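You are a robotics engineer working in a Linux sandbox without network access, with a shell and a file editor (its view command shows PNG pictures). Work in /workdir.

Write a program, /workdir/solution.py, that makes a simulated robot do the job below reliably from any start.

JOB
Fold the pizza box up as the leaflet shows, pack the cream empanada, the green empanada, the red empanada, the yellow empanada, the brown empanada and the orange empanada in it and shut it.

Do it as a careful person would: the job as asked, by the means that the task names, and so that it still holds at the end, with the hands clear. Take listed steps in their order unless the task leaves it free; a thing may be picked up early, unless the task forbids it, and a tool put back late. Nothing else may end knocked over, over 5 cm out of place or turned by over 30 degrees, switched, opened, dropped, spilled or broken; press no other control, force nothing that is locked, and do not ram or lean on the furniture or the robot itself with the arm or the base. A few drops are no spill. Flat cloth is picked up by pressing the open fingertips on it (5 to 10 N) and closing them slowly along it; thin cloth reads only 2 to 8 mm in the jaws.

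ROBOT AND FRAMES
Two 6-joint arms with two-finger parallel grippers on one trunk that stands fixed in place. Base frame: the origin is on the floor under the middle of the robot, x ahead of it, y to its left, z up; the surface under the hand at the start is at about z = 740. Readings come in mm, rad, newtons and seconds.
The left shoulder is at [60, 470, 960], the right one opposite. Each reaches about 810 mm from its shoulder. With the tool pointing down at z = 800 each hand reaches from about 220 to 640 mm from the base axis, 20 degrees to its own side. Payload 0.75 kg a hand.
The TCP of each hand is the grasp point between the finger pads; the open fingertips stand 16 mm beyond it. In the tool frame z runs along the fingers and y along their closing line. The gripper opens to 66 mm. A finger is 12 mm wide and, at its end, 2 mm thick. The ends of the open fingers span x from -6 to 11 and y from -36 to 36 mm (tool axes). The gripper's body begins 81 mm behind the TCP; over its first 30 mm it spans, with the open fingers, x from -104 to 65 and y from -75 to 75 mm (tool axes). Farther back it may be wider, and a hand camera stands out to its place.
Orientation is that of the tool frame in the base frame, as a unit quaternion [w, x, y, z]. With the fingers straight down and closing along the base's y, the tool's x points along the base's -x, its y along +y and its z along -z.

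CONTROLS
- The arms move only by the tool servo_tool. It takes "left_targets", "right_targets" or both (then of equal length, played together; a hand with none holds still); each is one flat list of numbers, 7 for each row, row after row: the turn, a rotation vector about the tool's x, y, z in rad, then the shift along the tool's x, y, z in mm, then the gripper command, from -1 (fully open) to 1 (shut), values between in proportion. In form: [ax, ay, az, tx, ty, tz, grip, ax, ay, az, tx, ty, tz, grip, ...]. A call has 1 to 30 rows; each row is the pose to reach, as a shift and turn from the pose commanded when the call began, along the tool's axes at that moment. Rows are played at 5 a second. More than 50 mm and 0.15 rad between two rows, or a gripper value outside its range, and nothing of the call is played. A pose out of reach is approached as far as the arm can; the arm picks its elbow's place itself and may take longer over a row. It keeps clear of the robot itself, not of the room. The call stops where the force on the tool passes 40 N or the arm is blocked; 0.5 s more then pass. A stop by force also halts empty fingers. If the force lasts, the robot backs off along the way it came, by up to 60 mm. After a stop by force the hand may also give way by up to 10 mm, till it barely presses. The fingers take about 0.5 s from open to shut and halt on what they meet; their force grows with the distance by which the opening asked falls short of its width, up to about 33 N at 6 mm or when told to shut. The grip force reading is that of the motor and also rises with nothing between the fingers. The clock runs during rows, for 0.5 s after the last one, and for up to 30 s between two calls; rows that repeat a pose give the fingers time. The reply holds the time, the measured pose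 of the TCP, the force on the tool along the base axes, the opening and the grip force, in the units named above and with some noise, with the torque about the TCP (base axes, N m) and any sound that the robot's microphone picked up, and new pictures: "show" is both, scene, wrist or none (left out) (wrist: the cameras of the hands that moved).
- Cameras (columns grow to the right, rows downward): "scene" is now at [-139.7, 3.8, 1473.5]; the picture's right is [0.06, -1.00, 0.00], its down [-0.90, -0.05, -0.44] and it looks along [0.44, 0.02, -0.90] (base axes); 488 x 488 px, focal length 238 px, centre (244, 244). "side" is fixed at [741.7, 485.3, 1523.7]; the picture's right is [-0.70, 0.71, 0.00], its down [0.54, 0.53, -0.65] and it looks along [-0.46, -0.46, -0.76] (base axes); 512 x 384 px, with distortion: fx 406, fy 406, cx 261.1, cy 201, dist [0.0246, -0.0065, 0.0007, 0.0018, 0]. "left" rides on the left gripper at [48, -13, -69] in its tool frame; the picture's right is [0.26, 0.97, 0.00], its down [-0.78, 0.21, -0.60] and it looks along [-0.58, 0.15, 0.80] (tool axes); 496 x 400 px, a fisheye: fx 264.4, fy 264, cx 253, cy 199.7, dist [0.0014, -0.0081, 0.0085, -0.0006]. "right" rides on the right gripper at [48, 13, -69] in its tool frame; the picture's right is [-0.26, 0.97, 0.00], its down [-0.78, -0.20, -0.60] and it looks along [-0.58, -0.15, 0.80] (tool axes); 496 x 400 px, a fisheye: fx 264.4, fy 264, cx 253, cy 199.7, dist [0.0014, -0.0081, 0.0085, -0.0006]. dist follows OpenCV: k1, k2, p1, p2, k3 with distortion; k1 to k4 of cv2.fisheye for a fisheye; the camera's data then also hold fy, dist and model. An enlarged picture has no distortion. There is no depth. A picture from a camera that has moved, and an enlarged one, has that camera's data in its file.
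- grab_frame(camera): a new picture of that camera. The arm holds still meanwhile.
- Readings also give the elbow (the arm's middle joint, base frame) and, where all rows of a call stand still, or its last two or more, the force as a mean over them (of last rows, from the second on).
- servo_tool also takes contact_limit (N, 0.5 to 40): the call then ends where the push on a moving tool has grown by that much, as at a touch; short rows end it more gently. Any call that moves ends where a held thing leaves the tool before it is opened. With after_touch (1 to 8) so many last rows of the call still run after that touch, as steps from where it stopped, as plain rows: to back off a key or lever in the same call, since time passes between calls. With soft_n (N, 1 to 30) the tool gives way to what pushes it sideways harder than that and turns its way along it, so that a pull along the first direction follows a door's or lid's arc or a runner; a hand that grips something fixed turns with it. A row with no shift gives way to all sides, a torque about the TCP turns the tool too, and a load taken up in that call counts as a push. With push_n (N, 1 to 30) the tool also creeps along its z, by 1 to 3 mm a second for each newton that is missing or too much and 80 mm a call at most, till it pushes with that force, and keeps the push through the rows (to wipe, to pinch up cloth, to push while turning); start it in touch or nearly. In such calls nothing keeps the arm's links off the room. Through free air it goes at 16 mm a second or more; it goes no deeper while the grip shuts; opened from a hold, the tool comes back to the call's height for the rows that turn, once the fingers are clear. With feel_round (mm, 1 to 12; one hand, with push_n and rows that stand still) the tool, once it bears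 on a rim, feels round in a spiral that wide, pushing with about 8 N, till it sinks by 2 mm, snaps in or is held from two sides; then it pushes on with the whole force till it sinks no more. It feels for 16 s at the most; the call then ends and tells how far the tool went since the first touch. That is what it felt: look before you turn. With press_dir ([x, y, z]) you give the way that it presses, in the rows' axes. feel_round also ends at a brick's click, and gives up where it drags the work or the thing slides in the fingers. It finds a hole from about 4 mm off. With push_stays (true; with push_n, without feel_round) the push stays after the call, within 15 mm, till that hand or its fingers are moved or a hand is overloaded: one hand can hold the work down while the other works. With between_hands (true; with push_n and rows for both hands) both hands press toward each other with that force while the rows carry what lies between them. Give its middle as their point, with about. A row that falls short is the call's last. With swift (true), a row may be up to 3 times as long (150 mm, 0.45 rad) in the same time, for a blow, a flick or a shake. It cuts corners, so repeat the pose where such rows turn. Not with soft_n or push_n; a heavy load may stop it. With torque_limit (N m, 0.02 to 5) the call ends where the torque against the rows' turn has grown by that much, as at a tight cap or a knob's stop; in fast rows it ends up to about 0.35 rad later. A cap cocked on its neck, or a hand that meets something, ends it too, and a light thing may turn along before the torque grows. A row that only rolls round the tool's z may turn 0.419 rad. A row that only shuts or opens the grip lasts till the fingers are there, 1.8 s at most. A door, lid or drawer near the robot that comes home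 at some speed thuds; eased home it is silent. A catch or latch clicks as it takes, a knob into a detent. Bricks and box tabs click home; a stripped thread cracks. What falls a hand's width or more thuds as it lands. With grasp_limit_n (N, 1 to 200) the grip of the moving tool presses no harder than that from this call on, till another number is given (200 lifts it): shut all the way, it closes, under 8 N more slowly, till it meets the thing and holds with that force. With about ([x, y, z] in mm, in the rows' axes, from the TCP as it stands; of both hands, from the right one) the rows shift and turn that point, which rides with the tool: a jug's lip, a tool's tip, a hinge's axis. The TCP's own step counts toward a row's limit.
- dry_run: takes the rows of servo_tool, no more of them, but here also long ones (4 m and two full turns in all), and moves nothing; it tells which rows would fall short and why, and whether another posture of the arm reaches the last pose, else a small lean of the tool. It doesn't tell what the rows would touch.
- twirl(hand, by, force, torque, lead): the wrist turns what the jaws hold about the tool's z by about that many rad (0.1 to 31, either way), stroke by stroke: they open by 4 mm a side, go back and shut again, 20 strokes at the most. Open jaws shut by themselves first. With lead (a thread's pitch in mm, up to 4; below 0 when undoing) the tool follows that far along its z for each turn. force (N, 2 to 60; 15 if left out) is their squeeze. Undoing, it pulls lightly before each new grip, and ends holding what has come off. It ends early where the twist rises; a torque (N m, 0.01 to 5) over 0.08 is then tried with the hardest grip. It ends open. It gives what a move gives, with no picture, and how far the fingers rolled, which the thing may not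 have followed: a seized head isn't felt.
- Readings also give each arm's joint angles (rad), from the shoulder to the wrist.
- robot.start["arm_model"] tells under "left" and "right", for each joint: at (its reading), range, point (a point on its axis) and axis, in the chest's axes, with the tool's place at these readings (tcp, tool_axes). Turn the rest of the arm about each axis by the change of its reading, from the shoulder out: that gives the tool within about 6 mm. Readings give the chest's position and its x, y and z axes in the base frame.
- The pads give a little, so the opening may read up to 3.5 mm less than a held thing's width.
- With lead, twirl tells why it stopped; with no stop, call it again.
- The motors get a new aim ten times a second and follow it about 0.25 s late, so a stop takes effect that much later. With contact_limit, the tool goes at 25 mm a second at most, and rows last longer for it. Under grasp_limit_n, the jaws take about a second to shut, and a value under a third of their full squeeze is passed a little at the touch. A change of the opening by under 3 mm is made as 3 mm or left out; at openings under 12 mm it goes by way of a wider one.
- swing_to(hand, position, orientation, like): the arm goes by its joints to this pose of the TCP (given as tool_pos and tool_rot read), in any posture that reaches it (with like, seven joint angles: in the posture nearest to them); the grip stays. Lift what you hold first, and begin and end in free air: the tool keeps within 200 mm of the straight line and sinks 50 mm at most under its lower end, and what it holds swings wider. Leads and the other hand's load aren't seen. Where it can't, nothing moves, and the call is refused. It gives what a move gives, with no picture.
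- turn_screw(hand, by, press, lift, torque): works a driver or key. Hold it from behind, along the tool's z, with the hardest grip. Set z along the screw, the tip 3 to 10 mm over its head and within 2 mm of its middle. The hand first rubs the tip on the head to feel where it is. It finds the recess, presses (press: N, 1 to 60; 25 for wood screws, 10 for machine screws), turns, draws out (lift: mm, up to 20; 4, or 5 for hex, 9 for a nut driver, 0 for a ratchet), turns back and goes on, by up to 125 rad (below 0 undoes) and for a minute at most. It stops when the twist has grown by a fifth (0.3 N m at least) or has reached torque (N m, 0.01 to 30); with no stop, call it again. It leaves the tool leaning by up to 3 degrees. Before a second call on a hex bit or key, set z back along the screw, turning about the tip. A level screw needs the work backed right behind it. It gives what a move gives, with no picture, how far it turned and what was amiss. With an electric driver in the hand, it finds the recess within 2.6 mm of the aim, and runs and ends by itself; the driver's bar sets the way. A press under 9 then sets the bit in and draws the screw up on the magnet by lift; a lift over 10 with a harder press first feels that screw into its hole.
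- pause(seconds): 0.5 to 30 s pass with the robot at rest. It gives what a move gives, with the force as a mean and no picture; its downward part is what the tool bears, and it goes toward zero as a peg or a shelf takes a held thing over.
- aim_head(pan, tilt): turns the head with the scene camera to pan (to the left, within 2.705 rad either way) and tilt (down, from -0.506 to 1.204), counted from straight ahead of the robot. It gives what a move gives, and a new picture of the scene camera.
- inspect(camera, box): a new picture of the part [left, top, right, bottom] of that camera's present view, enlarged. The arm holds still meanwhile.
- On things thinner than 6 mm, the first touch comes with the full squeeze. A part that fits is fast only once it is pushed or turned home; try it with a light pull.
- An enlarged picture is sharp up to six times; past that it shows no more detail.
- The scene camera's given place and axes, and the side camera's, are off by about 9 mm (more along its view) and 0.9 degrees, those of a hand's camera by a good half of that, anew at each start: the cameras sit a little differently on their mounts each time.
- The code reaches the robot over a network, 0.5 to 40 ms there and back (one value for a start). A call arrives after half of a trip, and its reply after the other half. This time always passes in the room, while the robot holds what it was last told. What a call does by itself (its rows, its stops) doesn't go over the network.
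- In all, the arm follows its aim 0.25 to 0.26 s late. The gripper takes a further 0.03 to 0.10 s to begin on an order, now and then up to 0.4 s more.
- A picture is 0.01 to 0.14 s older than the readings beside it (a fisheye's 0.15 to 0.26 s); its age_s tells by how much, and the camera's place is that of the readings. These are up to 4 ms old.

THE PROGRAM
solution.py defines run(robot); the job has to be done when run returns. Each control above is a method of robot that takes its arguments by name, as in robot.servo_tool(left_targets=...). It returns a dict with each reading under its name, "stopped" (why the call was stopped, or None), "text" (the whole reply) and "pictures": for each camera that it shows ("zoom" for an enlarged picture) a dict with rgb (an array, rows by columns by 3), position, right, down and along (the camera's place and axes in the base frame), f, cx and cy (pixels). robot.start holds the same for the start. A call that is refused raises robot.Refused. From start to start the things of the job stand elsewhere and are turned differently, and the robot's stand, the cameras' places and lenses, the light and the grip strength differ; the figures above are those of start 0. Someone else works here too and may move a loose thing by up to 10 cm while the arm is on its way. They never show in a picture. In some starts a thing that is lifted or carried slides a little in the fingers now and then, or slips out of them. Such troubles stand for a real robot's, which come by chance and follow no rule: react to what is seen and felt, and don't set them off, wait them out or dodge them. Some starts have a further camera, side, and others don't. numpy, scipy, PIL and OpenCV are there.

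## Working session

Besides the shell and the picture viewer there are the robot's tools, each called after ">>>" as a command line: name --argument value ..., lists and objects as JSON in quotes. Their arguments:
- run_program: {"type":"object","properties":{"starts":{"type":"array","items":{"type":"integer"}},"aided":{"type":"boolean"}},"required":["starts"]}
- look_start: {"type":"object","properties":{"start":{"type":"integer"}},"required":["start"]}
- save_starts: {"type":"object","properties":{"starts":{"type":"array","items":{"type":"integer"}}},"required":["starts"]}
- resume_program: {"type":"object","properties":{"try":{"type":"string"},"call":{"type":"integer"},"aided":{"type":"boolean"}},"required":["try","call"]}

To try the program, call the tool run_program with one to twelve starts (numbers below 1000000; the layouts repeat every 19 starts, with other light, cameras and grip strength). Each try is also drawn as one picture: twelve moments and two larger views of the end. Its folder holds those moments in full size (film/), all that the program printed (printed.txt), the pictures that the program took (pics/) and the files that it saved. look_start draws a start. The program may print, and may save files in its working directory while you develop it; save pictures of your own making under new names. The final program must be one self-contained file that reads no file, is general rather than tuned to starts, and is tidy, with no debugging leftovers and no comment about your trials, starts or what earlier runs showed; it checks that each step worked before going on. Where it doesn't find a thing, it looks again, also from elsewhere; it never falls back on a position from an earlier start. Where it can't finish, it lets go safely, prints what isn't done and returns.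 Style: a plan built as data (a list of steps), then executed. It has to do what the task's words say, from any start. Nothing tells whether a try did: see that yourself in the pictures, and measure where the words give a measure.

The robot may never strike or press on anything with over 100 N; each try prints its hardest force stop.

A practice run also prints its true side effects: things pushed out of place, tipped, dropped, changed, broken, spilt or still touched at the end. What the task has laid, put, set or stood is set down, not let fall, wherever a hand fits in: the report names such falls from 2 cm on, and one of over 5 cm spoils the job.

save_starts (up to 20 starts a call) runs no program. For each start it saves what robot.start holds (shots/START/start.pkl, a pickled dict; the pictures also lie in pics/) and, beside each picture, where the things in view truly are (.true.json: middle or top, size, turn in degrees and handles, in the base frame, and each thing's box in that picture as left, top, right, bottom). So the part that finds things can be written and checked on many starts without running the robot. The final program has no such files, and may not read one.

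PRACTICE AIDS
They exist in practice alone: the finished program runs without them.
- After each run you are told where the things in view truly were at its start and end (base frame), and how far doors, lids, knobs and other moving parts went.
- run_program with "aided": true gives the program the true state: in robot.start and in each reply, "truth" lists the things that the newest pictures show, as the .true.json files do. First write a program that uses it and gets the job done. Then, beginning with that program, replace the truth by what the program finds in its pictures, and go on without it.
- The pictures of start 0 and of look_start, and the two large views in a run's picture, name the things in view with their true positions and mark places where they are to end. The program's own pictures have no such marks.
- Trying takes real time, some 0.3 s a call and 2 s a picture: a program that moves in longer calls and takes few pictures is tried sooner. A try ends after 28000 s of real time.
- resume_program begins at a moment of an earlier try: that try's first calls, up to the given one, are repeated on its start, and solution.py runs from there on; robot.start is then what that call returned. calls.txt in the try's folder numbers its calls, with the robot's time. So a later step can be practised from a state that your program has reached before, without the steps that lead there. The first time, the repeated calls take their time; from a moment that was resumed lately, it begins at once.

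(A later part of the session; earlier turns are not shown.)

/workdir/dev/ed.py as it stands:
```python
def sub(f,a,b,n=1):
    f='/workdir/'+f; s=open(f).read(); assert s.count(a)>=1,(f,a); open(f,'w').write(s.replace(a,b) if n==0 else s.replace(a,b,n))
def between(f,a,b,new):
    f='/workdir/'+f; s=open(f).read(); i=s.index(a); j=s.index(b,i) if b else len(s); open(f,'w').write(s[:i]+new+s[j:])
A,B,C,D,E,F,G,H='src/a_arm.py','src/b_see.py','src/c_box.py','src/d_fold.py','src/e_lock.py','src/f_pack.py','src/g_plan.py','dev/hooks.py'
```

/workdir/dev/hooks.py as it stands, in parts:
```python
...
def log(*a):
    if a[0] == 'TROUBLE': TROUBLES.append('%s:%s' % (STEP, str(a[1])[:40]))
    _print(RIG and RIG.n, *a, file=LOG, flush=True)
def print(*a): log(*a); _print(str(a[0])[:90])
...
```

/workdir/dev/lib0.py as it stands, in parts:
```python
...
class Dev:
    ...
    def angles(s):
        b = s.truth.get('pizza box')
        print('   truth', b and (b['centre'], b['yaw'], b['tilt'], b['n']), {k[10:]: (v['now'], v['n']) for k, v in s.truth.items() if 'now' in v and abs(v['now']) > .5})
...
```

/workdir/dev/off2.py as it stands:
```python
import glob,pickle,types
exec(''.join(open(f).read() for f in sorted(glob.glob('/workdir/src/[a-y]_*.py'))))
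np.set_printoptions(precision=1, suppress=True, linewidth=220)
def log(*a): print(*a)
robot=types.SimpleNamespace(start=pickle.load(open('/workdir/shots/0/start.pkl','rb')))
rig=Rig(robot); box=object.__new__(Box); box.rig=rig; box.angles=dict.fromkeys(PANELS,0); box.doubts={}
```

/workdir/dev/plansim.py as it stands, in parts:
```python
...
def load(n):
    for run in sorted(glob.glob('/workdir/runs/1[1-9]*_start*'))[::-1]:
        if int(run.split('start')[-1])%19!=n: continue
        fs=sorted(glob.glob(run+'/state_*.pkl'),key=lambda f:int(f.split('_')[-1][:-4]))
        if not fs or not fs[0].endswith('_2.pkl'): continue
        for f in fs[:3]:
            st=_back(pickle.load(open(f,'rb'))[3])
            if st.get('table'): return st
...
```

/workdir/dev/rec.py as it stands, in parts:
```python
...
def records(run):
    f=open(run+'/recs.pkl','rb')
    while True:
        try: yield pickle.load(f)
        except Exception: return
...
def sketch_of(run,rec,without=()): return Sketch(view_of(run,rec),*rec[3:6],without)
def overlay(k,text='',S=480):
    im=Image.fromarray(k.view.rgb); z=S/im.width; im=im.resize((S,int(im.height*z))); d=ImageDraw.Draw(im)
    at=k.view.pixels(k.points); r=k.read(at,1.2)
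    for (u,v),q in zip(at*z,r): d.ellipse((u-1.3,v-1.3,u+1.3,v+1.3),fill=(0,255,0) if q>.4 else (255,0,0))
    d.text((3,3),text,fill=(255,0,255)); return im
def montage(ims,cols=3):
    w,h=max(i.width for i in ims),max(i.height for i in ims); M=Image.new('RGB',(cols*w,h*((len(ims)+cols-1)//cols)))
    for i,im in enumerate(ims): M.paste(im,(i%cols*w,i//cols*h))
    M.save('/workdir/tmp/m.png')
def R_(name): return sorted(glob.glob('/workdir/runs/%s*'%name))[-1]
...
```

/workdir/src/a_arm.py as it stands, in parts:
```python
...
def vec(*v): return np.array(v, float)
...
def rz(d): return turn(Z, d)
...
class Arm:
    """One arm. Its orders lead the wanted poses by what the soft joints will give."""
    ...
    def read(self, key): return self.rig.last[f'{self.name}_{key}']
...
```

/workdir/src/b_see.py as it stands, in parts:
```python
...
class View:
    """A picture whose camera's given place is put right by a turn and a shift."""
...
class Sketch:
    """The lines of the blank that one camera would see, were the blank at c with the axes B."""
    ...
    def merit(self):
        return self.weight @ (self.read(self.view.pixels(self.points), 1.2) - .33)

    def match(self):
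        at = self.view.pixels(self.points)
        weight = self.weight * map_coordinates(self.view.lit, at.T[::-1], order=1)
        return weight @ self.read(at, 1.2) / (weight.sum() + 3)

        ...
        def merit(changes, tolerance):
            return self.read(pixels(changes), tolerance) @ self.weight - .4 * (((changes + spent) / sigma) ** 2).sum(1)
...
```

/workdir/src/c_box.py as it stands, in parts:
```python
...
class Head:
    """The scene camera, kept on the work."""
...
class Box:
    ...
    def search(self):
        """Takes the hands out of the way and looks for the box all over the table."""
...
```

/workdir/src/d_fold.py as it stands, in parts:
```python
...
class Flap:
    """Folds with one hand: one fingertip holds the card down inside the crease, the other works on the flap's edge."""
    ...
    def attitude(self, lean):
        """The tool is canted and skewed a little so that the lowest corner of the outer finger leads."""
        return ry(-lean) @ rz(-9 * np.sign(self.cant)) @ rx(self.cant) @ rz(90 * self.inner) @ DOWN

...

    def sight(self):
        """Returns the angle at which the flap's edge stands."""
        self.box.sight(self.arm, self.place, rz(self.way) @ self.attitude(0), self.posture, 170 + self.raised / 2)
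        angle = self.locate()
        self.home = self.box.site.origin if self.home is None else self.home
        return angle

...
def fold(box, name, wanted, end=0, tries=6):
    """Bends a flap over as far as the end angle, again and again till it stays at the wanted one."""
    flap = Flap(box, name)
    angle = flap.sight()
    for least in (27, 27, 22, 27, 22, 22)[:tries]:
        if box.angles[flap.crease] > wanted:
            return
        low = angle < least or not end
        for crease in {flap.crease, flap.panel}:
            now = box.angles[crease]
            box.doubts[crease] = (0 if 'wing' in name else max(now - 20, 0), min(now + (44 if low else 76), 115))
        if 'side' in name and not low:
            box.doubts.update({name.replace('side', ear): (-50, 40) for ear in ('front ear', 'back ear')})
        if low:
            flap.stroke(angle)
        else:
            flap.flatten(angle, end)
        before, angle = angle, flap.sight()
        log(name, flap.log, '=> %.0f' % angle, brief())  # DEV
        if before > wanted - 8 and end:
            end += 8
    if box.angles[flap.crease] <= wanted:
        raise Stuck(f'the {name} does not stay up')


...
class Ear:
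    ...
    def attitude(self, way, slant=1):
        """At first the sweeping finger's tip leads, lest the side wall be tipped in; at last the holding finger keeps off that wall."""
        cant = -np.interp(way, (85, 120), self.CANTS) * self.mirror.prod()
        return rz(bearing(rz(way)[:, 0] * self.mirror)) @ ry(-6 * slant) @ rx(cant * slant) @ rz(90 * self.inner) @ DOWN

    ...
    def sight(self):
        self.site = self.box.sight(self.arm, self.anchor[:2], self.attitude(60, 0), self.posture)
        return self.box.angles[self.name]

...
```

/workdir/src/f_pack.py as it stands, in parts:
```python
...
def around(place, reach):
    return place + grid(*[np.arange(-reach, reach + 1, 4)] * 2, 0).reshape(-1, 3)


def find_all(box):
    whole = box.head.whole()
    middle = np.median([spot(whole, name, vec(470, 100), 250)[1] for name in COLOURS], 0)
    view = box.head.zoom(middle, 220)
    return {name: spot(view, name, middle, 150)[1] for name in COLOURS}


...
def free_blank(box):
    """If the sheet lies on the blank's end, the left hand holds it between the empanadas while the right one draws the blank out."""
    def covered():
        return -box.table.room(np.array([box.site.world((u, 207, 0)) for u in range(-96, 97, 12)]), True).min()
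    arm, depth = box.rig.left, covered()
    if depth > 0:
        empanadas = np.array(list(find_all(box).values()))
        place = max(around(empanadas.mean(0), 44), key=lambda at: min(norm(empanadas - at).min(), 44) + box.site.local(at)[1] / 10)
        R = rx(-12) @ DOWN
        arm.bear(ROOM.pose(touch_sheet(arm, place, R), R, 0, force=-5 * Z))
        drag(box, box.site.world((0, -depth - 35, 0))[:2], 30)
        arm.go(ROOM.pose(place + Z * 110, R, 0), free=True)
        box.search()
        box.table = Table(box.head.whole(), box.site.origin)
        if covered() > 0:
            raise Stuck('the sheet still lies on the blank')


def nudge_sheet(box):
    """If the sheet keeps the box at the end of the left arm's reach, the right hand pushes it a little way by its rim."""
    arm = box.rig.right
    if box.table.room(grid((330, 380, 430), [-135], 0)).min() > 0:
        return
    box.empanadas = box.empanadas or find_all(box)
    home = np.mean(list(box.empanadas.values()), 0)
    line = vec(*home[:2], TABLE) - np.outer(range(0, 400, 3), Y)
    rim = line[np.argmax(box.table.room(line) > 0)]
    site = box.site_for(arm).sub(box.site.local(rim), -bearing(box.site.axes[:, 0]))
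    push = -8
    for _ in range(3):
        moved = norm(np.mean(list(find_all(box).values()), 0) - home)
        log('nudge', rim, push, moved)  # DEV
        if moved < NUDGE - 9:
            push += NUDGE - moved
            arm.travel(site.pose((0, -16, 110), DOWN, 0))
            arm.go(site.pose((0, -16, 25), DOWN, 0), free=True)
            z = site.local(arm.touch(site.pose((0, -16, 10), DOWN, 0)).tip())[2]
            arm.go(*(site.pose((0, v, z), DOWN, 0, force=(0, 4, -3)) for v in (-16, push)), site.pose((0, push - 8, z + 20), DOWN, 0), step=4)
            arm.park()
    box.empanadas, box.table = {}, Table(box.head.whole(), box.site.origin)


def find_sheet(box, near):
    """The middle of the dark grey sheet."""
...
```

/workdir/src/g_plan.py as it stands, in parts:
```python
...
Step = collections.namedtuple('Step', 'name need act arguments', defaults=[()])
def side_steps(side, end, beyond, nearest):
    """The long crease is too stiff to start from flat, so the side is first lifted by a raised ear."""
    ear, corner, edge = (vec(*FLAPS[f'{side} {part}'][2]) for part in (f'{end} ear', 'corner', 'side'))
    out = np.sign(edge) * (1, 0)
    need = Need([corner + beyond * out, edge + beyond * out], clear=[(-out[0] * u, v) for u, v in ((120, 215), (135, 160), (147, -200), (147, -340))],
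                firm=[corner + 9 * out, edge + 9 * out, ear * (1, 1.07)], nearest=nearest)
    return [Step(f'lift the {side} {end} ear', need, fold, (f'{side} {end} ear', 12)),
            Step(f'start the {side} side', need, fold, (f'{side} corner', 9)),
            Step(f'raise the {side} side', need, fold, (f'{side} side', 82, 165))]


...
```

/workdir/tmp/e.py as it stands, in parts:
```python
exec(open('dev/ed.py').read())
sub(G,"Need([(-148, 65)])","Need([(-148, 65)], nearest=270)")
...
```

```bash
cd /workdir; cat > dev/w2.py <<'EOF'
exec(open('/workdir/dev/rec.py').read())
from multiprocessing import Pool
def work(run):
    out=[]; seen=0
    for r in records(run):
        if r[0]=='measure' and any('wing' in k for k in r[3]):
            _,n,ks,d,T,A=r; name=[k for k in d if 'wing' in k][0]
            if T[name] is None: continue
            seen+=1
            if seen>5: break
            S=[sketch_of(run,k) for k in ks]; a=np.arange(0,116,2.)
            M=np.array([[Sketch(k.view,k.c,k.B,{**k.angles,**{q:A[q] for q in d},name:x}).merit() for x in a] for k in S]); m=M.sum(0)
            near=np.abs(a-T[name])<7; far=np.abs(a-T[name])>14
            i,j=np.where(near,m,-99).argmax(),np.where(far,m,-99).argmax()
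            out.append('%s%.0f~%.0f:%s'%(name[0],T[name],a[j],'+'.join('%.1f'%v for v in M[:,i]-M[:,j])))
    return run.split('/')[-1]+' '+' '.join(out)
with Pool(2) as p:
    for l in p.map(work,sorted(glob.glob('/workdir/runs/16[16]_*'))): print(l)
EOF
time python3 dev/w2.py; cat > dev/w3.py <<'EOF'
exec(open('/workdir/dev/rec.py').read())
run=R_('166_start207')
for r in records(run):
    if r[0]=='measure' and r[1]==746:
        S=[sketch_of(run,k) for k in r[2]]; ims=[]
        for k in S:
            print({q:round(k.angles[q],1) for q in ('back','lid')})
            ims+=[overlay(Sketch(k.view,k.c,k.B,{**k.angles,'far wing':x}),str(x),700) for x in (0,84)]
        montage(ims,2)
EOF
python3 dev/w3.py
```

```text
161_start156 f55~36:-0.8+9.9 f95~58:8.4+1.4 n45~60:7.2+7.1 n89~56:6.0+3.4
161_start157 f38~24:-0.4+9.8 f85~48:9.3+-4.0 f103~50:7.0+0.3 n54~16:1.6+10.0 n92~54:4.8+6.3
161_start159 f37~78:6.7+4.6 f89~32:9.2+1.5 n50~82:9.0+5.4 n91~56:5.6+4.4
161_start160 f54~16:-2.4+6.3 f93~42:9.2+0.5 n48~62:5.4+8.0 n90~62:5.9+4.0
161_start161 f53~28:-3.3+9.9 f96~0:7.6+3.0 n49~64:6.4+8.7 n91~60:5.1+3.2
161_start163 f52~36:0.1+10.5 f93~34:9.2+-0.5 n55~76:10.1+5.2 n92~64:5.1+5.7
161_start164 f38~80:10.0+5.9 f86~54:8.8+1.3 f103~22:6.1+5.7 n45~62:5.9+9.5 n86~60:-1.0+7.9
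161_start165 f55~24:-2.9+9.0 f92~78:9.9+4.6 n43~78:6.2+5.4 n91~76:6.0+2.7
161_start166 f46~20:-2.5+8.7 f93~74:10.8+-3.7 n54~80:9.6+5.7 n94~58:6.5+3.0
161_start168 f44~24:-2.3+10.0 f92~52:8.1+-1.6 n56~32:5.0+8.0 n92~60:6.2+1.5
161_start169 f51~20:-1.4+8.7 f92~22:8.9+1.0 n52~66:8.3+8.0 n93~60:5.8+4.0
161_start170 f46~30:0.9+10.5 f92~52:10.7+-0.6 n51~66:6.3+7.7 n91~66:5.1+3.9
166_start190 f54~40:-0.9+9.1 f94~80:10.6+2.3 n51~70:6.5+8.2 n90~72:5.8+2.7
166_start191 f44~30:1.3+9.2 f90~46:8.3+0.4 n40~58:5.4+8.7 n86~58:5.3+1.4
166_start193 f43~58:0.5+8.9 f91~0:1.3+4.1 n46~60:7.1+9.0 n91~54:5.9+4.4
166_start194 f53~36:-0.1+9.9 f96~40:6.8+3.2 n38~64:6.2+9.9 n89~62:5.3+2.7
166_start195 f53~28:-0.4+9.9 f94~46:8.1+0.0 n54~80:5.7+5.5 n93~58:5.7+2.5
166_start197 f54~22:-0.1+7.8 f95~80:11.6+1.4 n43~64:6.6+9.5 n87~64:5.6+1.6 n103~64:6.5+6.4
166_start198 f38~60:0.3+9.8 f85~70:9.9+1.5 f103~84:10.8+3.4 n49~72:6.9+7.4 n90~70:6.6+3.9
166_start199 f52~36:0.4+9.7 f94~0:7.9+4.8 n50~64:5.7+8.1 n92~62:5.6+2.6
166_start200 f50~28:-0.2+6.9 f94~54:10.0+-3.7 n54~76:10.0+5.4 n95~48:6.5+7.8
166_start201 f45~30:-1.0+9.6 f91~76:11.2+-1.1 n54~72:7.7+6.4 n94~72:6.9+6.8
166_start203 f53~28:-0.5+9.4 f97~38:7.3+4.4 n49~70:5.2+6.8 n91~68:6.1+3.6
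166_start207 f38~52:0.6+9.8 f84~0:1.0+-3.5 f84~0:1.7+-2.0 f84~0:1.6+-2.2 f84~0:1.0+-1.5
{'back': np.float64(14.9), 'lid': 0}
{'back': np.float64(17.3), 'lid': 0}
real	3m7.515s
user	3m37.711s
sys	1m45.064s
```

View /workdir/tmp/m.png

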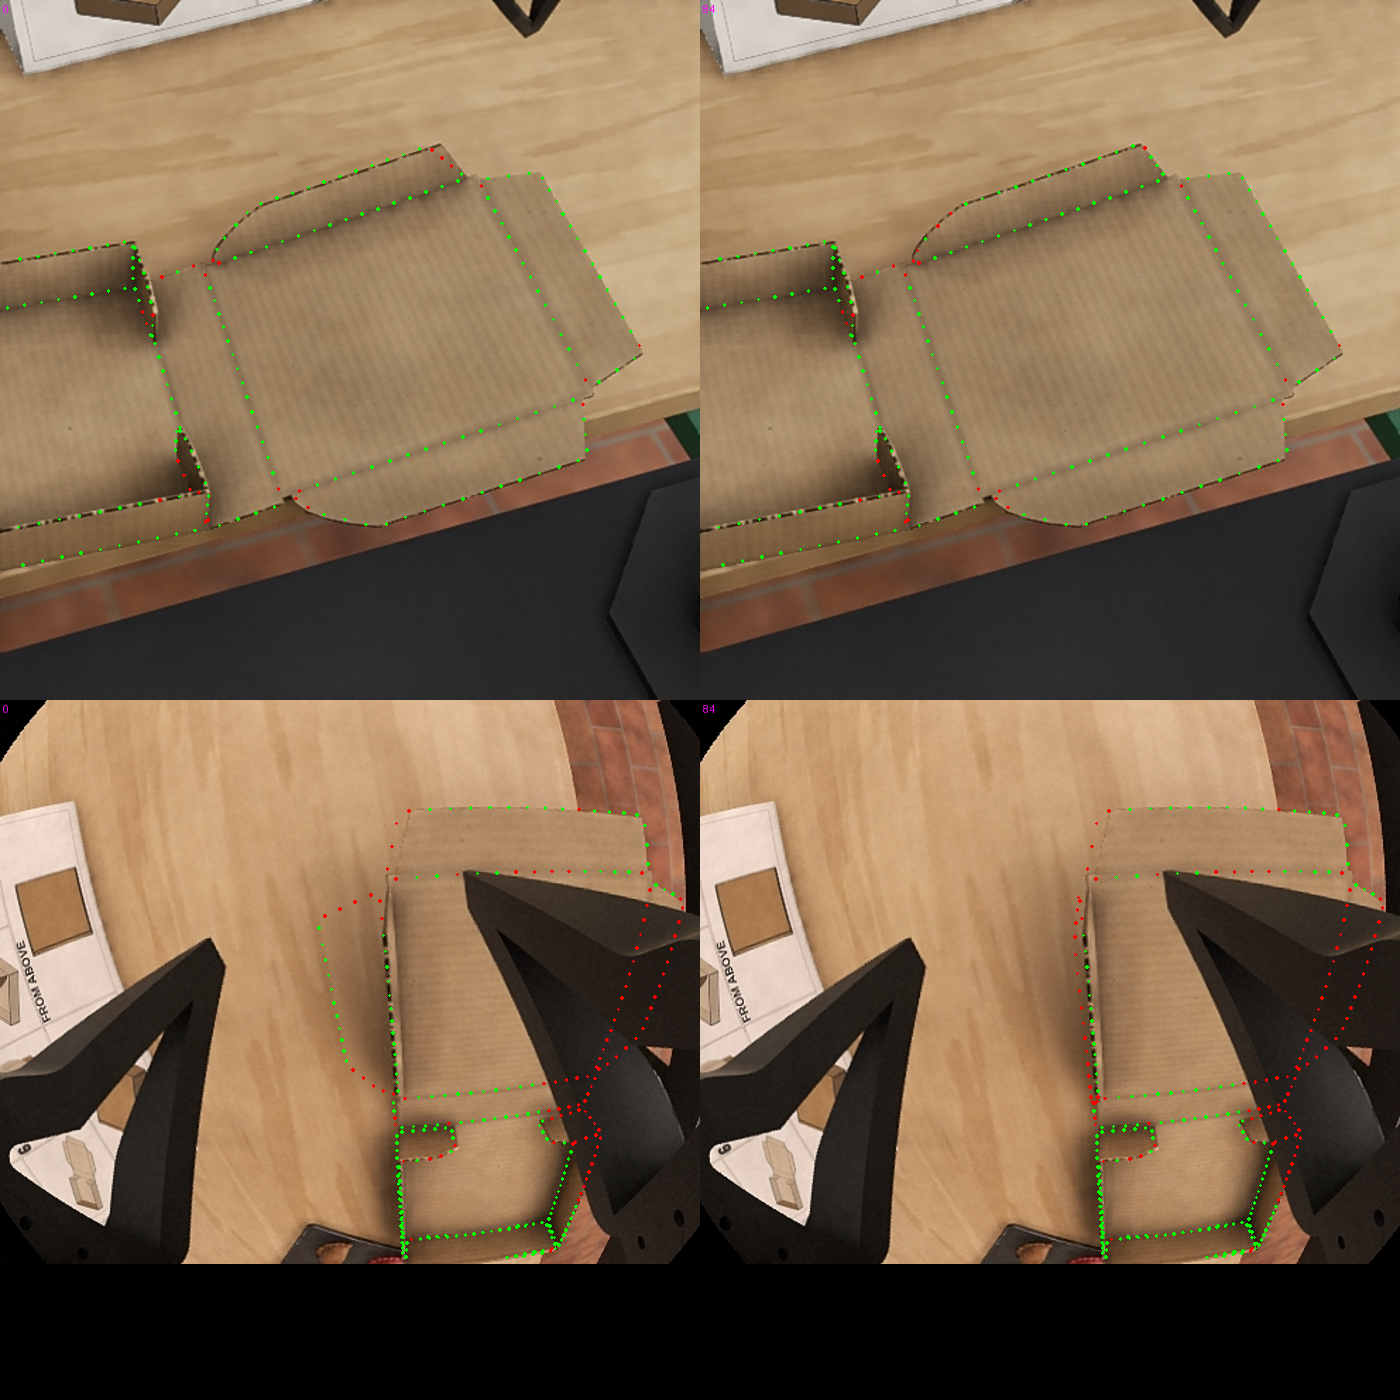

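```bash
cd /workdir; for b in 161 166; do for r in runs/${b}_*; do echo $r $(grep -E "^[0-9]+ (far side|near side|inner) " $r/log.txt | sed -E 's/^[0-9]* (.)[a-z ]* flatten to ([0-9]+) d([0-9]+).*=> (-?[0-9]+).*/\1:F>\4/; s/^[0-9]* (.)[a-z ]* c .*=> (-?[0-9]+).*/\1>\2/; s/^[0-9]* (.)[a-z ]* .*=> (-?[0-9]+).*/\1:STOP>\2/' | head -30| tr '\n' ' '); done; done; grep -E "^[0-9]+ far side" runs/166_start193/log.txt | cut -c1-200; grep -E "^[0-9]+ near front ear c|arranged" runs/166_start191/log.txt | head -24| cut -c1-200; grep -c "front wall does not stay up" runs/15[25]_*/log.txt runs/161_*/log.txt | grep -v ":0"
```

```text
runs/161_start156 f>30 f:F>63 f:F>75 f:F>92 n>30 n:F>61 n:F>79 n:F>90 i>17 i>35 i:F>74
runs/161_start157 f>31 f:F>63 f:F>73 f:F>87 n>31 n:F>64 n:F>83 i>15 i>50 i:F>78
runs/161_start159 f>31 f:F>61 f:F>86 n>27 n:F>47 n:F>64 n:F>77 n:F>89 i>16 i>34 i:F>78
runs/161_start160 f>31 f:F>67 f:STOP>67 f:F>87 n>33 n:F>65 n:F>73 n:F>87 i>18 i>44 i:F>78
runs/161_start161 f>27 f>30 f:F>65 f:F>88 n>34 n:F>66 n:F>86 i>14 i>23 i>27 i:F>69
runs/161_start163 f>26 f>51 f:F>80 f:F>88 n>30 n:F>61 n:F>83 i>15 i>35 i:F>75
runs/161_start164 f>26 f>34 f:STOP>60 f:F>84 n>30 n:F>65 n:F>75 n:F>79 n:F>86 i>18 i>35 i:F>76
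runs/161_start165 f>29 f:STOP>48 f:F>77 f:F>92 n>32 n:F>69 n:F>76 n:F>86 i>4 i>21 i>23 i>24 i:F>62 i:F>80
runs/161_start166 f>28 f:F>62 f:F>84 n>32 n:STOP>32 n:F>60 n:F>84 i>20 i>41 i:F>78
runs/161_start168 f>26 f>64 f:F>86 n>30 n:F>60 n:STOP>64 n:STOP>64 n:F>84 i>16 i>42 i:F>72
runs/161_start169 f>30 f:F>65 f:F>89 n>30 n:STOP>44 n:F>64 n:F>79 n:F>89 i>18 i>33 i:F>77
runs/161_start170 f>31 f:F>62 f:F>73 f:F>86 n>30 n:F>64 n:F>78 n:F>87 i>6 i>32 i:F>74
runs/166_start190 f>28 f:F>65 f:F>87 n>30 n:F>63 n:F>78 n:F>90 i>9 i>24 i>27 i:F>53 i:F>76
runs/166_start191 f>32 f:F>69 f:F>87 n>34 n:F>65 n:F>86 i>20 i>52 i:F>78
runs/166_start193 f>29 f:STOP>34 f:F>65 f:STOP>67 f:STOP>70 f:STOP>71 f:F>87 n>34 n:F>63 n:F>71 n:F>75 n:F>85 i>9 i>27 i:F>71
runs/166_start194 f>25 f>37 f:STOP>60 f:F>86 n>30 n:F>66 n:F>87 i>8 i>15 i>24 i>27 i:F>75
runs/166_start195 f>29 f:F>62 f:STOP>64 f:F>84 n>34 n:F>71 n:F>85 i>17 i>54 i:F>80
runs/166_start197 f>27 f>35 f:F>68 f:F>87 n>30 n:STOP>33 n:F>72 n:F>90 i>17 i>43 i:F>79
runs/166_start198 f>28 f:F>65 f:F>74 f:F>90 n>30 n:F>62 n:F>75 n:F>78 n:F>90 i>18 i>19 i>34 i:F>76
runs/166_start199 f>27 f>36 f:F>66 f:F>84 n>33 n:F>64 n:F>84 i>14 i>32 i:F>78
runs/166_start200 f>25 f>38 f:F>60 f:F>84 n>34 n:F>62 n:F>84 i>18 i>34 i:F>77
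runs/166_start201 f>24 f>36 f:F>66 f:F>85 n>32 n:F>66 n:F>86 i>17 i>35 i:F>77
runs/166_start203 f>28 f:F>63 f:F>90 n>32 n:F>65 n:F>87 i>16 i>50 i:F>78
runs/166_start207 f>29 f:F>68 f:F>80 f:F>89 n>33 n:F>64 n:F>70 n:F>86 i>16 i>50 i:F>78
118 far side c -2.2:1.11 w65 g14 F9,18 |4 w-1 g12 F16,28 |10 w-1 g12 F14,27 |19 w-1 g12 F12,27 |30 w-1 g9 F1,32 |44 w-8 g6 F9,20 => 29 [361 -187 8 t0] fs=32 fbe=19
134 far side  9,16/s-7,-2 7,18/s-11,-2 4,23/s-13,-2 => 34 [367 -195 10 t0] fs=37 fbe=19
153 far side flatten to 140 d18 w11/12 g0 F 7,18/s-6,-2 9,16/s-7,-0 0,21/s-10,0 8,24/s-12,3 11,24/s-14,4 => 65 [363 -183 5 t0] fs=67 fbe=14
168 far side  6,21/s-7,0 -0,26/s-14,1 => 67 [379 -180 4 t0] fs=68 fbe=8
182 far side  6,22/s-8,-1 -2,29/s-14,0 => 70 [385 -188 3 t0] fs=72 fbe=8
196 far side  5,23/s-8,-2 1,27/s-15,-0 => 71 [383 -186 2 t0] fs=73 fbe=8
222 far side flatten to 163 d40 w16/14 g8 F 6,21/s-8,2 4,20/s-14,6 9,20/s-15,8 9,22/s-12,10 7,20/s-13,11 => 87 [383 -191 2 t0] fs=88 ffe=-12 fbe=-7
32 arranged [ 462.7 -266.4  -36.7] strain 0.0 crowd 0.0
61 arranged [ 464.7 -260.2  -35.9] strain 0.0 crowd 0.0
90 arranged [ 464.4 -258.6  -36.4] strain 0.0 crowd 0.0
153 arranged [ 468.5 -257.4  -37.8] strain 0.0 crowd 0.0
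178 near front ear c -2.2:1.05 w64 g8 F7,23 |4 w-16 g0 F7,21 => 2 [475 -251 -38 t0] fs=89 ffe=-25 fbe=-25'
197 near front ear c -2.9:1.05 w63 g8 F3,25 |4 w-16 g0 F5,22 => 2 [477 -250 -38 t0] fs=89 ffe=-25 fbe=-25'
217 near front ear c -2.9:0.62 w64 g10 F3,24 |4 w-16 g0 F6,19 => 3 [478 -251 -38 t0] fs=89 ffe=-25 fbe=-25'
237 near front ear c -2.9:0.46 w65 g8 F7,20 |4 w-16 g0 F6,23 => 2 [479 -252 -37 t0] fs=89 ffe=-25 fbe=-25'
257 near front ear c -2.2:1.08 w62 g8 F7,23 |4 w-17 g0 F7,19 => 2 [480 -252 -37 t0] fs=89 ffe=-25 fbe=-25'
277 near front ear c -2.9:0.75 w65 g8 F8,24 |4 w-15 g0 F5,21 => 3 [480 -254 -37 t0] fs=89 ffe=-25 fbe=-25'
280 arranged [ 479.1 -254.1  -37.5] strain 2.7 crowd 0.0
305 near front ear c -2.9:1.02 w64 g8 F3,23 |4 w-15 g0 F6,23 => 3 [486 -247 -37 t0] fs=89 ffe=-25 fbe=-25'
325 near front ear c -2.2:1.11 w62 g7 F5,24 |4 w-18 g0 F6,19 => 2 [488 -246 -37 t0] fs=89 ffe=-25 fbe=-25'
345 near front ear c -2.9:0.81 w65 g8 F3,20 |4 w-16 g0 F6,24 => 2 [489 -246 -37 t0] fs=89 ffe=-25 fbe=-25'
366 near front ear c -2.2:1.09 w61 g3 F5,23 |4 w-16 g0 F6,20 => 3 [489 -246 -37 t0] fs=89 ffe=-25 fbe=-25'
385 near front ear c -2.9:0.72 w63 g10 F5,25 |4 w-17 g0 F5,20 => 2 [488 -249 -37 t0] fs=89 ffe=-25 fbe=-25'
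405 near front ear c -2.9:1.10 w61 g4 F3,20 |4 w-18 g0 F7,24 => 3 [489 -251 -37 t0] fs=89 ffe=-25 fbe=-25'
421 arranged [ 451.7 -269.3  -37.7] strain 0.0 crowd 0.0
446 near front ear c -2.9:0.82 w64 g9 F4,20 |4 w-17 g0 F8,20 => 3 [457 -266 -38 t0] fs=88 ffe=-25' fbe=-25'
469 near front ear c -2.2:1.11 w63 g10 F4,23 |4 w-3 g9 F11,17 |10 w-3 g8 F11,19 |19 w-3 g9 F11,19 |30 w-16 g0 F6,20 => 9 [451 -269 -38 t0] fs=88' ffe=-25 nfe=7 fbe=-25'
494 near front ear c -2.2:1.10 w63 g8 F5,23 |4 w-8 g9 F9,18 |10 w-10 g9 F10,20 |19 w-11 g8 F10,19 |30 w-15 g6 F10,19 |44 w-29 g0 F-2,5 => 23 [424 -287 -49 t0] fs=88' ffe=-25' nfe=22 fbe=-25'
507 arranged [ 449.4 -284.7  -48.7] strain 0.0 crowd 0.0
534 arranged [ 461.8 -286.9  -47.9] strain 0.0 crowd 0.0
596 arranged [ 471.6 -283.7  -39.3] strain 0.0 crowd 0.0
runs/152_start101/log.txt:1
runs/152_start105/log.txt:1
runs/155_start106/log.txt:1
runs/155_start113/log.txt:1
runs/155_start128/log.txt:1
runs/161_start166/log.txt:1
```

```bash
cd /workdir; cat > dev/w4.py <<'EOF'
import glob,re,numpy as np
rows=[]
for r in sorted(sum((glob.glob('/workdir/runs/%s_*'%a) for a in (152,155,161,166)),[])):
    for name,(u,v) in (('near front ear',(-128,163)),('far back ear',(128,-158)),('near corner',(-148,140)),('far corner',(148,-138))):
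        ls=[l for l in open(r+'/log.txt') if re.match(r'\d+ %s c '%name,l)]
        if not ls: continue
        x,y,a=map(float,re.search(r'\[(-?\d+) (-?\d+) (-?\d+) t',ls[0]).groups()); c,s=np.cos(np.radians(a)),np.sin(np.radians(a))
        rows.append((name,np.hypot(x+u*c-v*s-60,y+u*s+v*c+470),len(ls),int(r.split('start')[-1])%19,a))
for name in sorted({r[0] for r in rows}): print(name,' '.join('%.0f:%d%s'%(d,n,'(L%d,%d)'%(L,a)*(n>2)) for q,d,n,L,a in sorted(rows) if q==name))
EOF
python3 dev/w4.py; python3 dev/m.py 166_start191 3 500 153-160 176-182
```

```text
far back ear 410:1 412:4(L10,-29) 412:1 413:1 416:2 418:2 418:4(L16,-44) 419:1 419:2 420:1 420:1 421:2 423:5(L18,-10) 425:1 427:1 427:2 428:2 429:1 432:1 436:1 436:1 443:2 443:1 445:1 448:2 450:1 451:2 451:1 454:1 457:1 462:2 466:1 466:1 473:1 478:1 480:1 480:1 486:1 490:1 491:1 493:1 494:1 496:1 496:1 525:1 531:1 533:1 544:1
far corner 418:1 420:1 422:1 425:1 439:1 441:1 442:1 444:1 445:1 446:1 448:1 448:1 448:1 449:1 450:1 451:1 453:1 455:1 455:1 455:1 457:1 461:1 463:1 463:1 464:1 467:1 470:1 471:1 479:1 481:1 484:1 486:1 490:1 494:1 500:1 501:1 505:1 507:1 507:1 512:1 512:1 512:1 513:1 515:1 542:1 545:1 549:1 554:1
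near corner 304:1 324:1 325:1 328:2 328:1 329:1 329:1 334:1 334:1 347:1 351:1 357:1 359:1 363:1 364:1 372:1 373:1 384:1 384:1 385:1 389:1 408:1 408:1 409:1 411:1 413:1 413:1 413:1 421:1 436:1 440:1 450:1 452:1 453:1 459:1 467:1 471:1 475:1 475:1 477:1 523:1 531:1 539:1 540:1 553:1 558:1 559:1 560:1
near front ear 335:1 356:1 356:1 357:2 359:1 359:1 361:2 362:1 365:2 377:1 381:1 388:1 389:1 390:1 394:2 398:1 400:1 411:1 413:1 419:1 435:1 436:1 436:1 438:1 442:1 444:2 448:1 450:1 465:1 467:1 473:2 474:2 474:2 487:2 490:1 496:2 497:1 500:2 507:2 547:1 564:1 572:3(L5,-43) 575:1 579:2 580:1 581:2 595:15(L1,-38) 596:6(L0,-14)
/workdir/runs/166_start191 6
```

View /workdir/tmp/m.png

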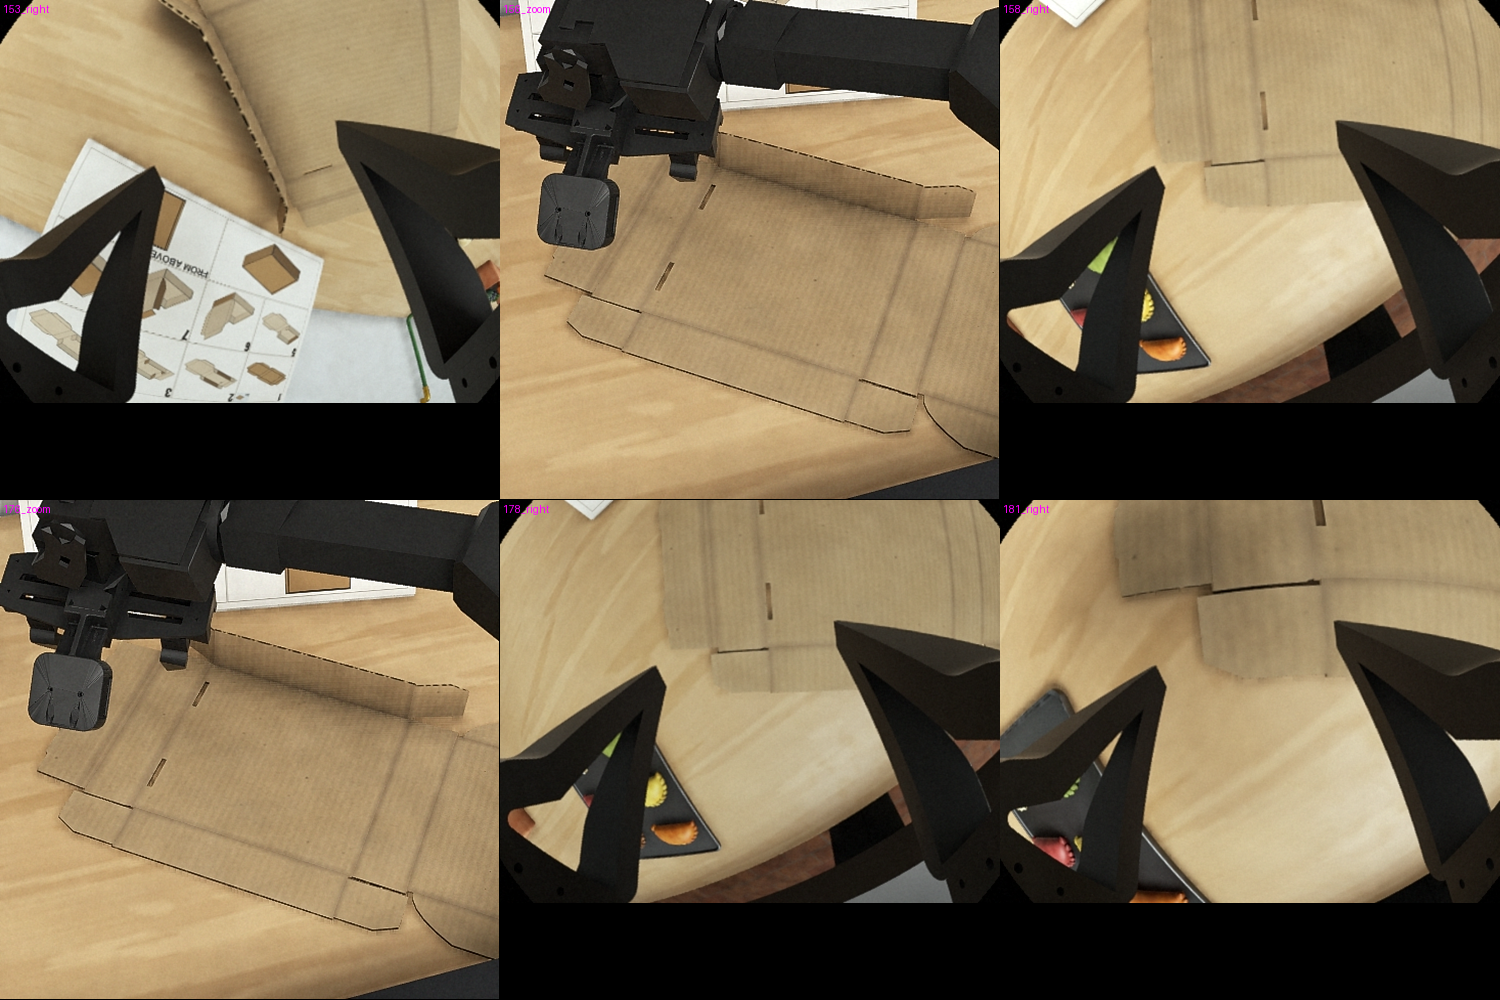

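```bash
cd /workdir; rm -rf old/src15; cp -r src old/src15; cat dev/plansim.py | head -40; python3 - <<'PY'
exec(open('dev/ed.py').read())
sub(D,'''    def sight(self):
        """Returns the angle at which the flap's edge stands."""
        self.box.sight(self.arm, self.place, rz(self.way) @ self.attitude(0), self.posture, 170 + self.raised / 2)
''','''    def sight(self, inside=0):
        """Returns the angle at which the flap's edge stands, seen from so far inside its crease."""
        way = rz(self.way)
        self.box.sight(self.arm, self.place - inside * way[:2, 0], way @ self.attitude(0), self.posture, 170 + self.raised / 2)
''')
sub(D,'''    """Bends a flap over as far as the end angle, again and again till it stays at the wanted one."""
    flap = Flap(box, name)
    angle = flap.sight()
''','''    """Bends a flap over as far as the end angle, again and again till it stays at the wanted one.

    An upright flap that is seen edge-on may pass for a flat one, so one that seems low once it was bent is looked at from elsewhere."""
    flap, wing = Flap(box, name), 'wing' in name
    angle, bent = flap.sight(), wing
''')
sub(D,'''        low = angle < least or not end
''','''        low = angle < least or not end
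        bent = bent or not low
''')
sub(D,'''(0 if 'wing' in name else max(now - 20, 0), min(now + (44 if low else 76), 115))''',
 '''(0 if wing else max(now - 20, 0), 115 if low and bent else min(now + (44 if low else 76), 115))''')
sub(D,"before, angle = angle, flap.sight()","before, angle = angle, flap.sight(50 * wing + 35 * (low and bent))")
sub(G,"Step(f'lift the {side} {end} ear', need, fold,","Step(f'lift the {side} {end} ear', at_ear, fold,")
sub(G,'''nearest=nearest)
    return [Step(f'lift''','''nearest=nearest)
    at_ear = need._replace(right=[*need.right, ear + (0, 22)]) if end == 'front' else need
    return [Step(f'lift''')
sub(F,'''        empanadas = np.array(list(find_all(box).values()))
        place = max(around(empanadas.mean(0), 44)''','''        box.empanadas = box.empanadas or find_all(box)
        empanadas = np.array(list(find_all(box).values()))
        place = max(around(empanadas.mean(0), 44)''')
PY
cat > dev/w5.py <<'EOF'
exec(open('/workdir/dev/rec.py').read())
Arm.park=lambda s:None
Head.whole=lambda s:View(s.picture,s.shift,s.Q)
out=[]
for r in sorted(sum((glob.glob('/workdir/runs/%s_*'%a) for a in (152,155,161,166)),[])):
    name=r.split('/')[-1]; n=[int(l.split()[0]) for l in open(r+'/log.txt') if 'STEP lift the far' in l or 'STEP draw' in l]
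    L=int(name.split('start')[-1])%19
    for k in sorted(set(n))[:2]:
        load(name,k); T=rig.truth.get('baking sheet')
        if not T: continue
        t=vec(*T['centre'][:2],750)
        try: e='%.0f,%.0f'%(*(find_sheet(box,t)-t)[:2],)
        except Stuck: e='FAIL'
        out.append('L%d%s:%s'%(L,'b'*(k!=n[0]),e))
print(' '.join(out))
EOF
python3 dev/w5.py
```

```text
exec(open('/workdir/dev/off2.py').read())
import sys
src=open('/workdir/dev/hooks.py').read(); exec(src[src.index('def _back'):src.index('STEP, ARRANGED, RESUME')])
def load(n):
    for run in sorted(glob.glob('/workdir/runs/1[1-9]*_start*'))[::-1]:
        if int(run.split('start')[-1])%19!=n: continue
        fs=sorted(glob.glob(run+'/state_*.pkl'),key=lambda f:int(f.split('_')[-1][:-4]))
        if not fs or not fs[0].endswith('_2.pkl'): continue
        for f in fs[:3]:
            st=_back(pickle.load(open(f,'rb'))[3])
            if st.get('table'): return st
def drag(box,to): box.site=Site(vec(*to,743),box.site.axes); OUT.append('d')
def swivel(box,wall,yaw): box.site=Site(box.site.origin,rz(yaw)); OUT.append('s')
AFTER={'raise the far side':{'far side':85},'raise the near side':{'near side':85},'fold the inner':{'inner':70},'raise the front':{'front':40},'roll the':{'front':90,'top':90,'inner':90,'far side':90,'near side':90},'bend the back':{'back':14},'far wing':{'far wing':90},'near wing':{'near wing':90},'the flap':{'flap':55},'raise the back':{'back':33,'lid':10}}
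for e in ('near front','near back','far front','far back'): AFTER['turn the '+e]={e+' ear':75}
for n in range(19):
    st=load(n)
    if not st: print(n,'none'); continue
    vars(box).update(st); box.angles=dict.fromkeys(PANELS,0); T=box.table
    P=grid(np.arange(0,1000,5),np.arange(-1200,700,5),0); part=(T.maps[0]>0)|(P[...,0]<T.NEAR_STRIP)|(P[...,1]<T.RIGHT_STRIP)
    T.maps[1]=5*(distance_transform_edt(part)-distance_transform_edt(~part))
    cov=-T.room(np.array([box.site.world((u,207,0)) for u in range(-96,97,12)]),True).min()
    line='%2d '%n; moves=0
    if cov>0: box.site=box.site.sub((0,-cov-35,0))
    for i,s in enumerate(PLAN):
        if s.need:
            OUT=[]
            try: arrange(box,[l.need for l in PLAN[i:] if l.need])
            except Stuck: OUT.append('STUCK')
            here=vec(*box.site.origin[:2],bearing(box.site.axes[:,0]))[None]; a,b=strain(box,here,s.need._replace(stretch=0))[0],crowding(box,here)[0]; moves+=len(OUT)
            L=norm(placed(here,AT_FRONT)-(60,470)).max()
            e=1
            try:
                if s.act is fold: f=Flap(box,s.arguments[0]); e=f.arm.ease([f.pose(30*(l>0),l,46) for l in range(-8,45,7)])[0]
                if s.act is turn_in: f=s.arguments[0](box,s.arguments[1]); e=f.arm.ease([f.pose(*t) for t in f.SWEEP])[0]
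                if s.act is bend: e=Pinch(box,s.arguments[0]).ease+.1
            except Stuck: e=-9
            nm=''.join(w[0] for w in s.name.split() if w!='the')[:5]
            if a+b>6 or e<.12 or 'roll' in s.name or 'STUCK' in OUT or 'slide' in s.name: line+=' %s:%s(%d,%d,%d)%s%s%s'%(nm,''.join(OUT),*here[0],'!%d/%d'%(a,b) if a+b>6 else '','L%d'%L if s.need.left else '','e%.2f'%e if e<.12 else '')
        for k,v in AFTER.items():
L6:4,-4 L8:-6,-2 L8b:-7,-2 L9:-10,-6 L10:-15,-3 L14:-18,-0 L14b:-19,0 L17:-7,-3 L0:-13,-9 L1:-8,1 L2:-11,-6 L3:-13,-3 L4:-5,-6 L5:-9,-3 L7:-3,-4 L11:-13,-3 L12:-11,1 L15:-10,-1 L16:-11,-2 L18:-13,-0 L3:-4,-9 L8:-8,-2 L8b:-9,-2 L13:-9,-6 L14:-18,-0 L14b:-17,-0 L4:-8,-7 L5:-12,-2 L7:-12,-5 L8b:5,-5 L9:-9,-8 L11:-14,-3 L12:-5,-0 L13:-8,-7 L14:-11,1 L14b:-10,1 L16:-10,-2 L18:-5,-2 L0:-13,-8 L1:2,-1 L3:-11,-4 L4:-12,-4 L5:-13,-3 L7:-9,-4 L8:-10,-2 L8b:-11,-2 L9:-3,-6 L10:-15,-2 L11:-5,-6 L13:-22,2
```

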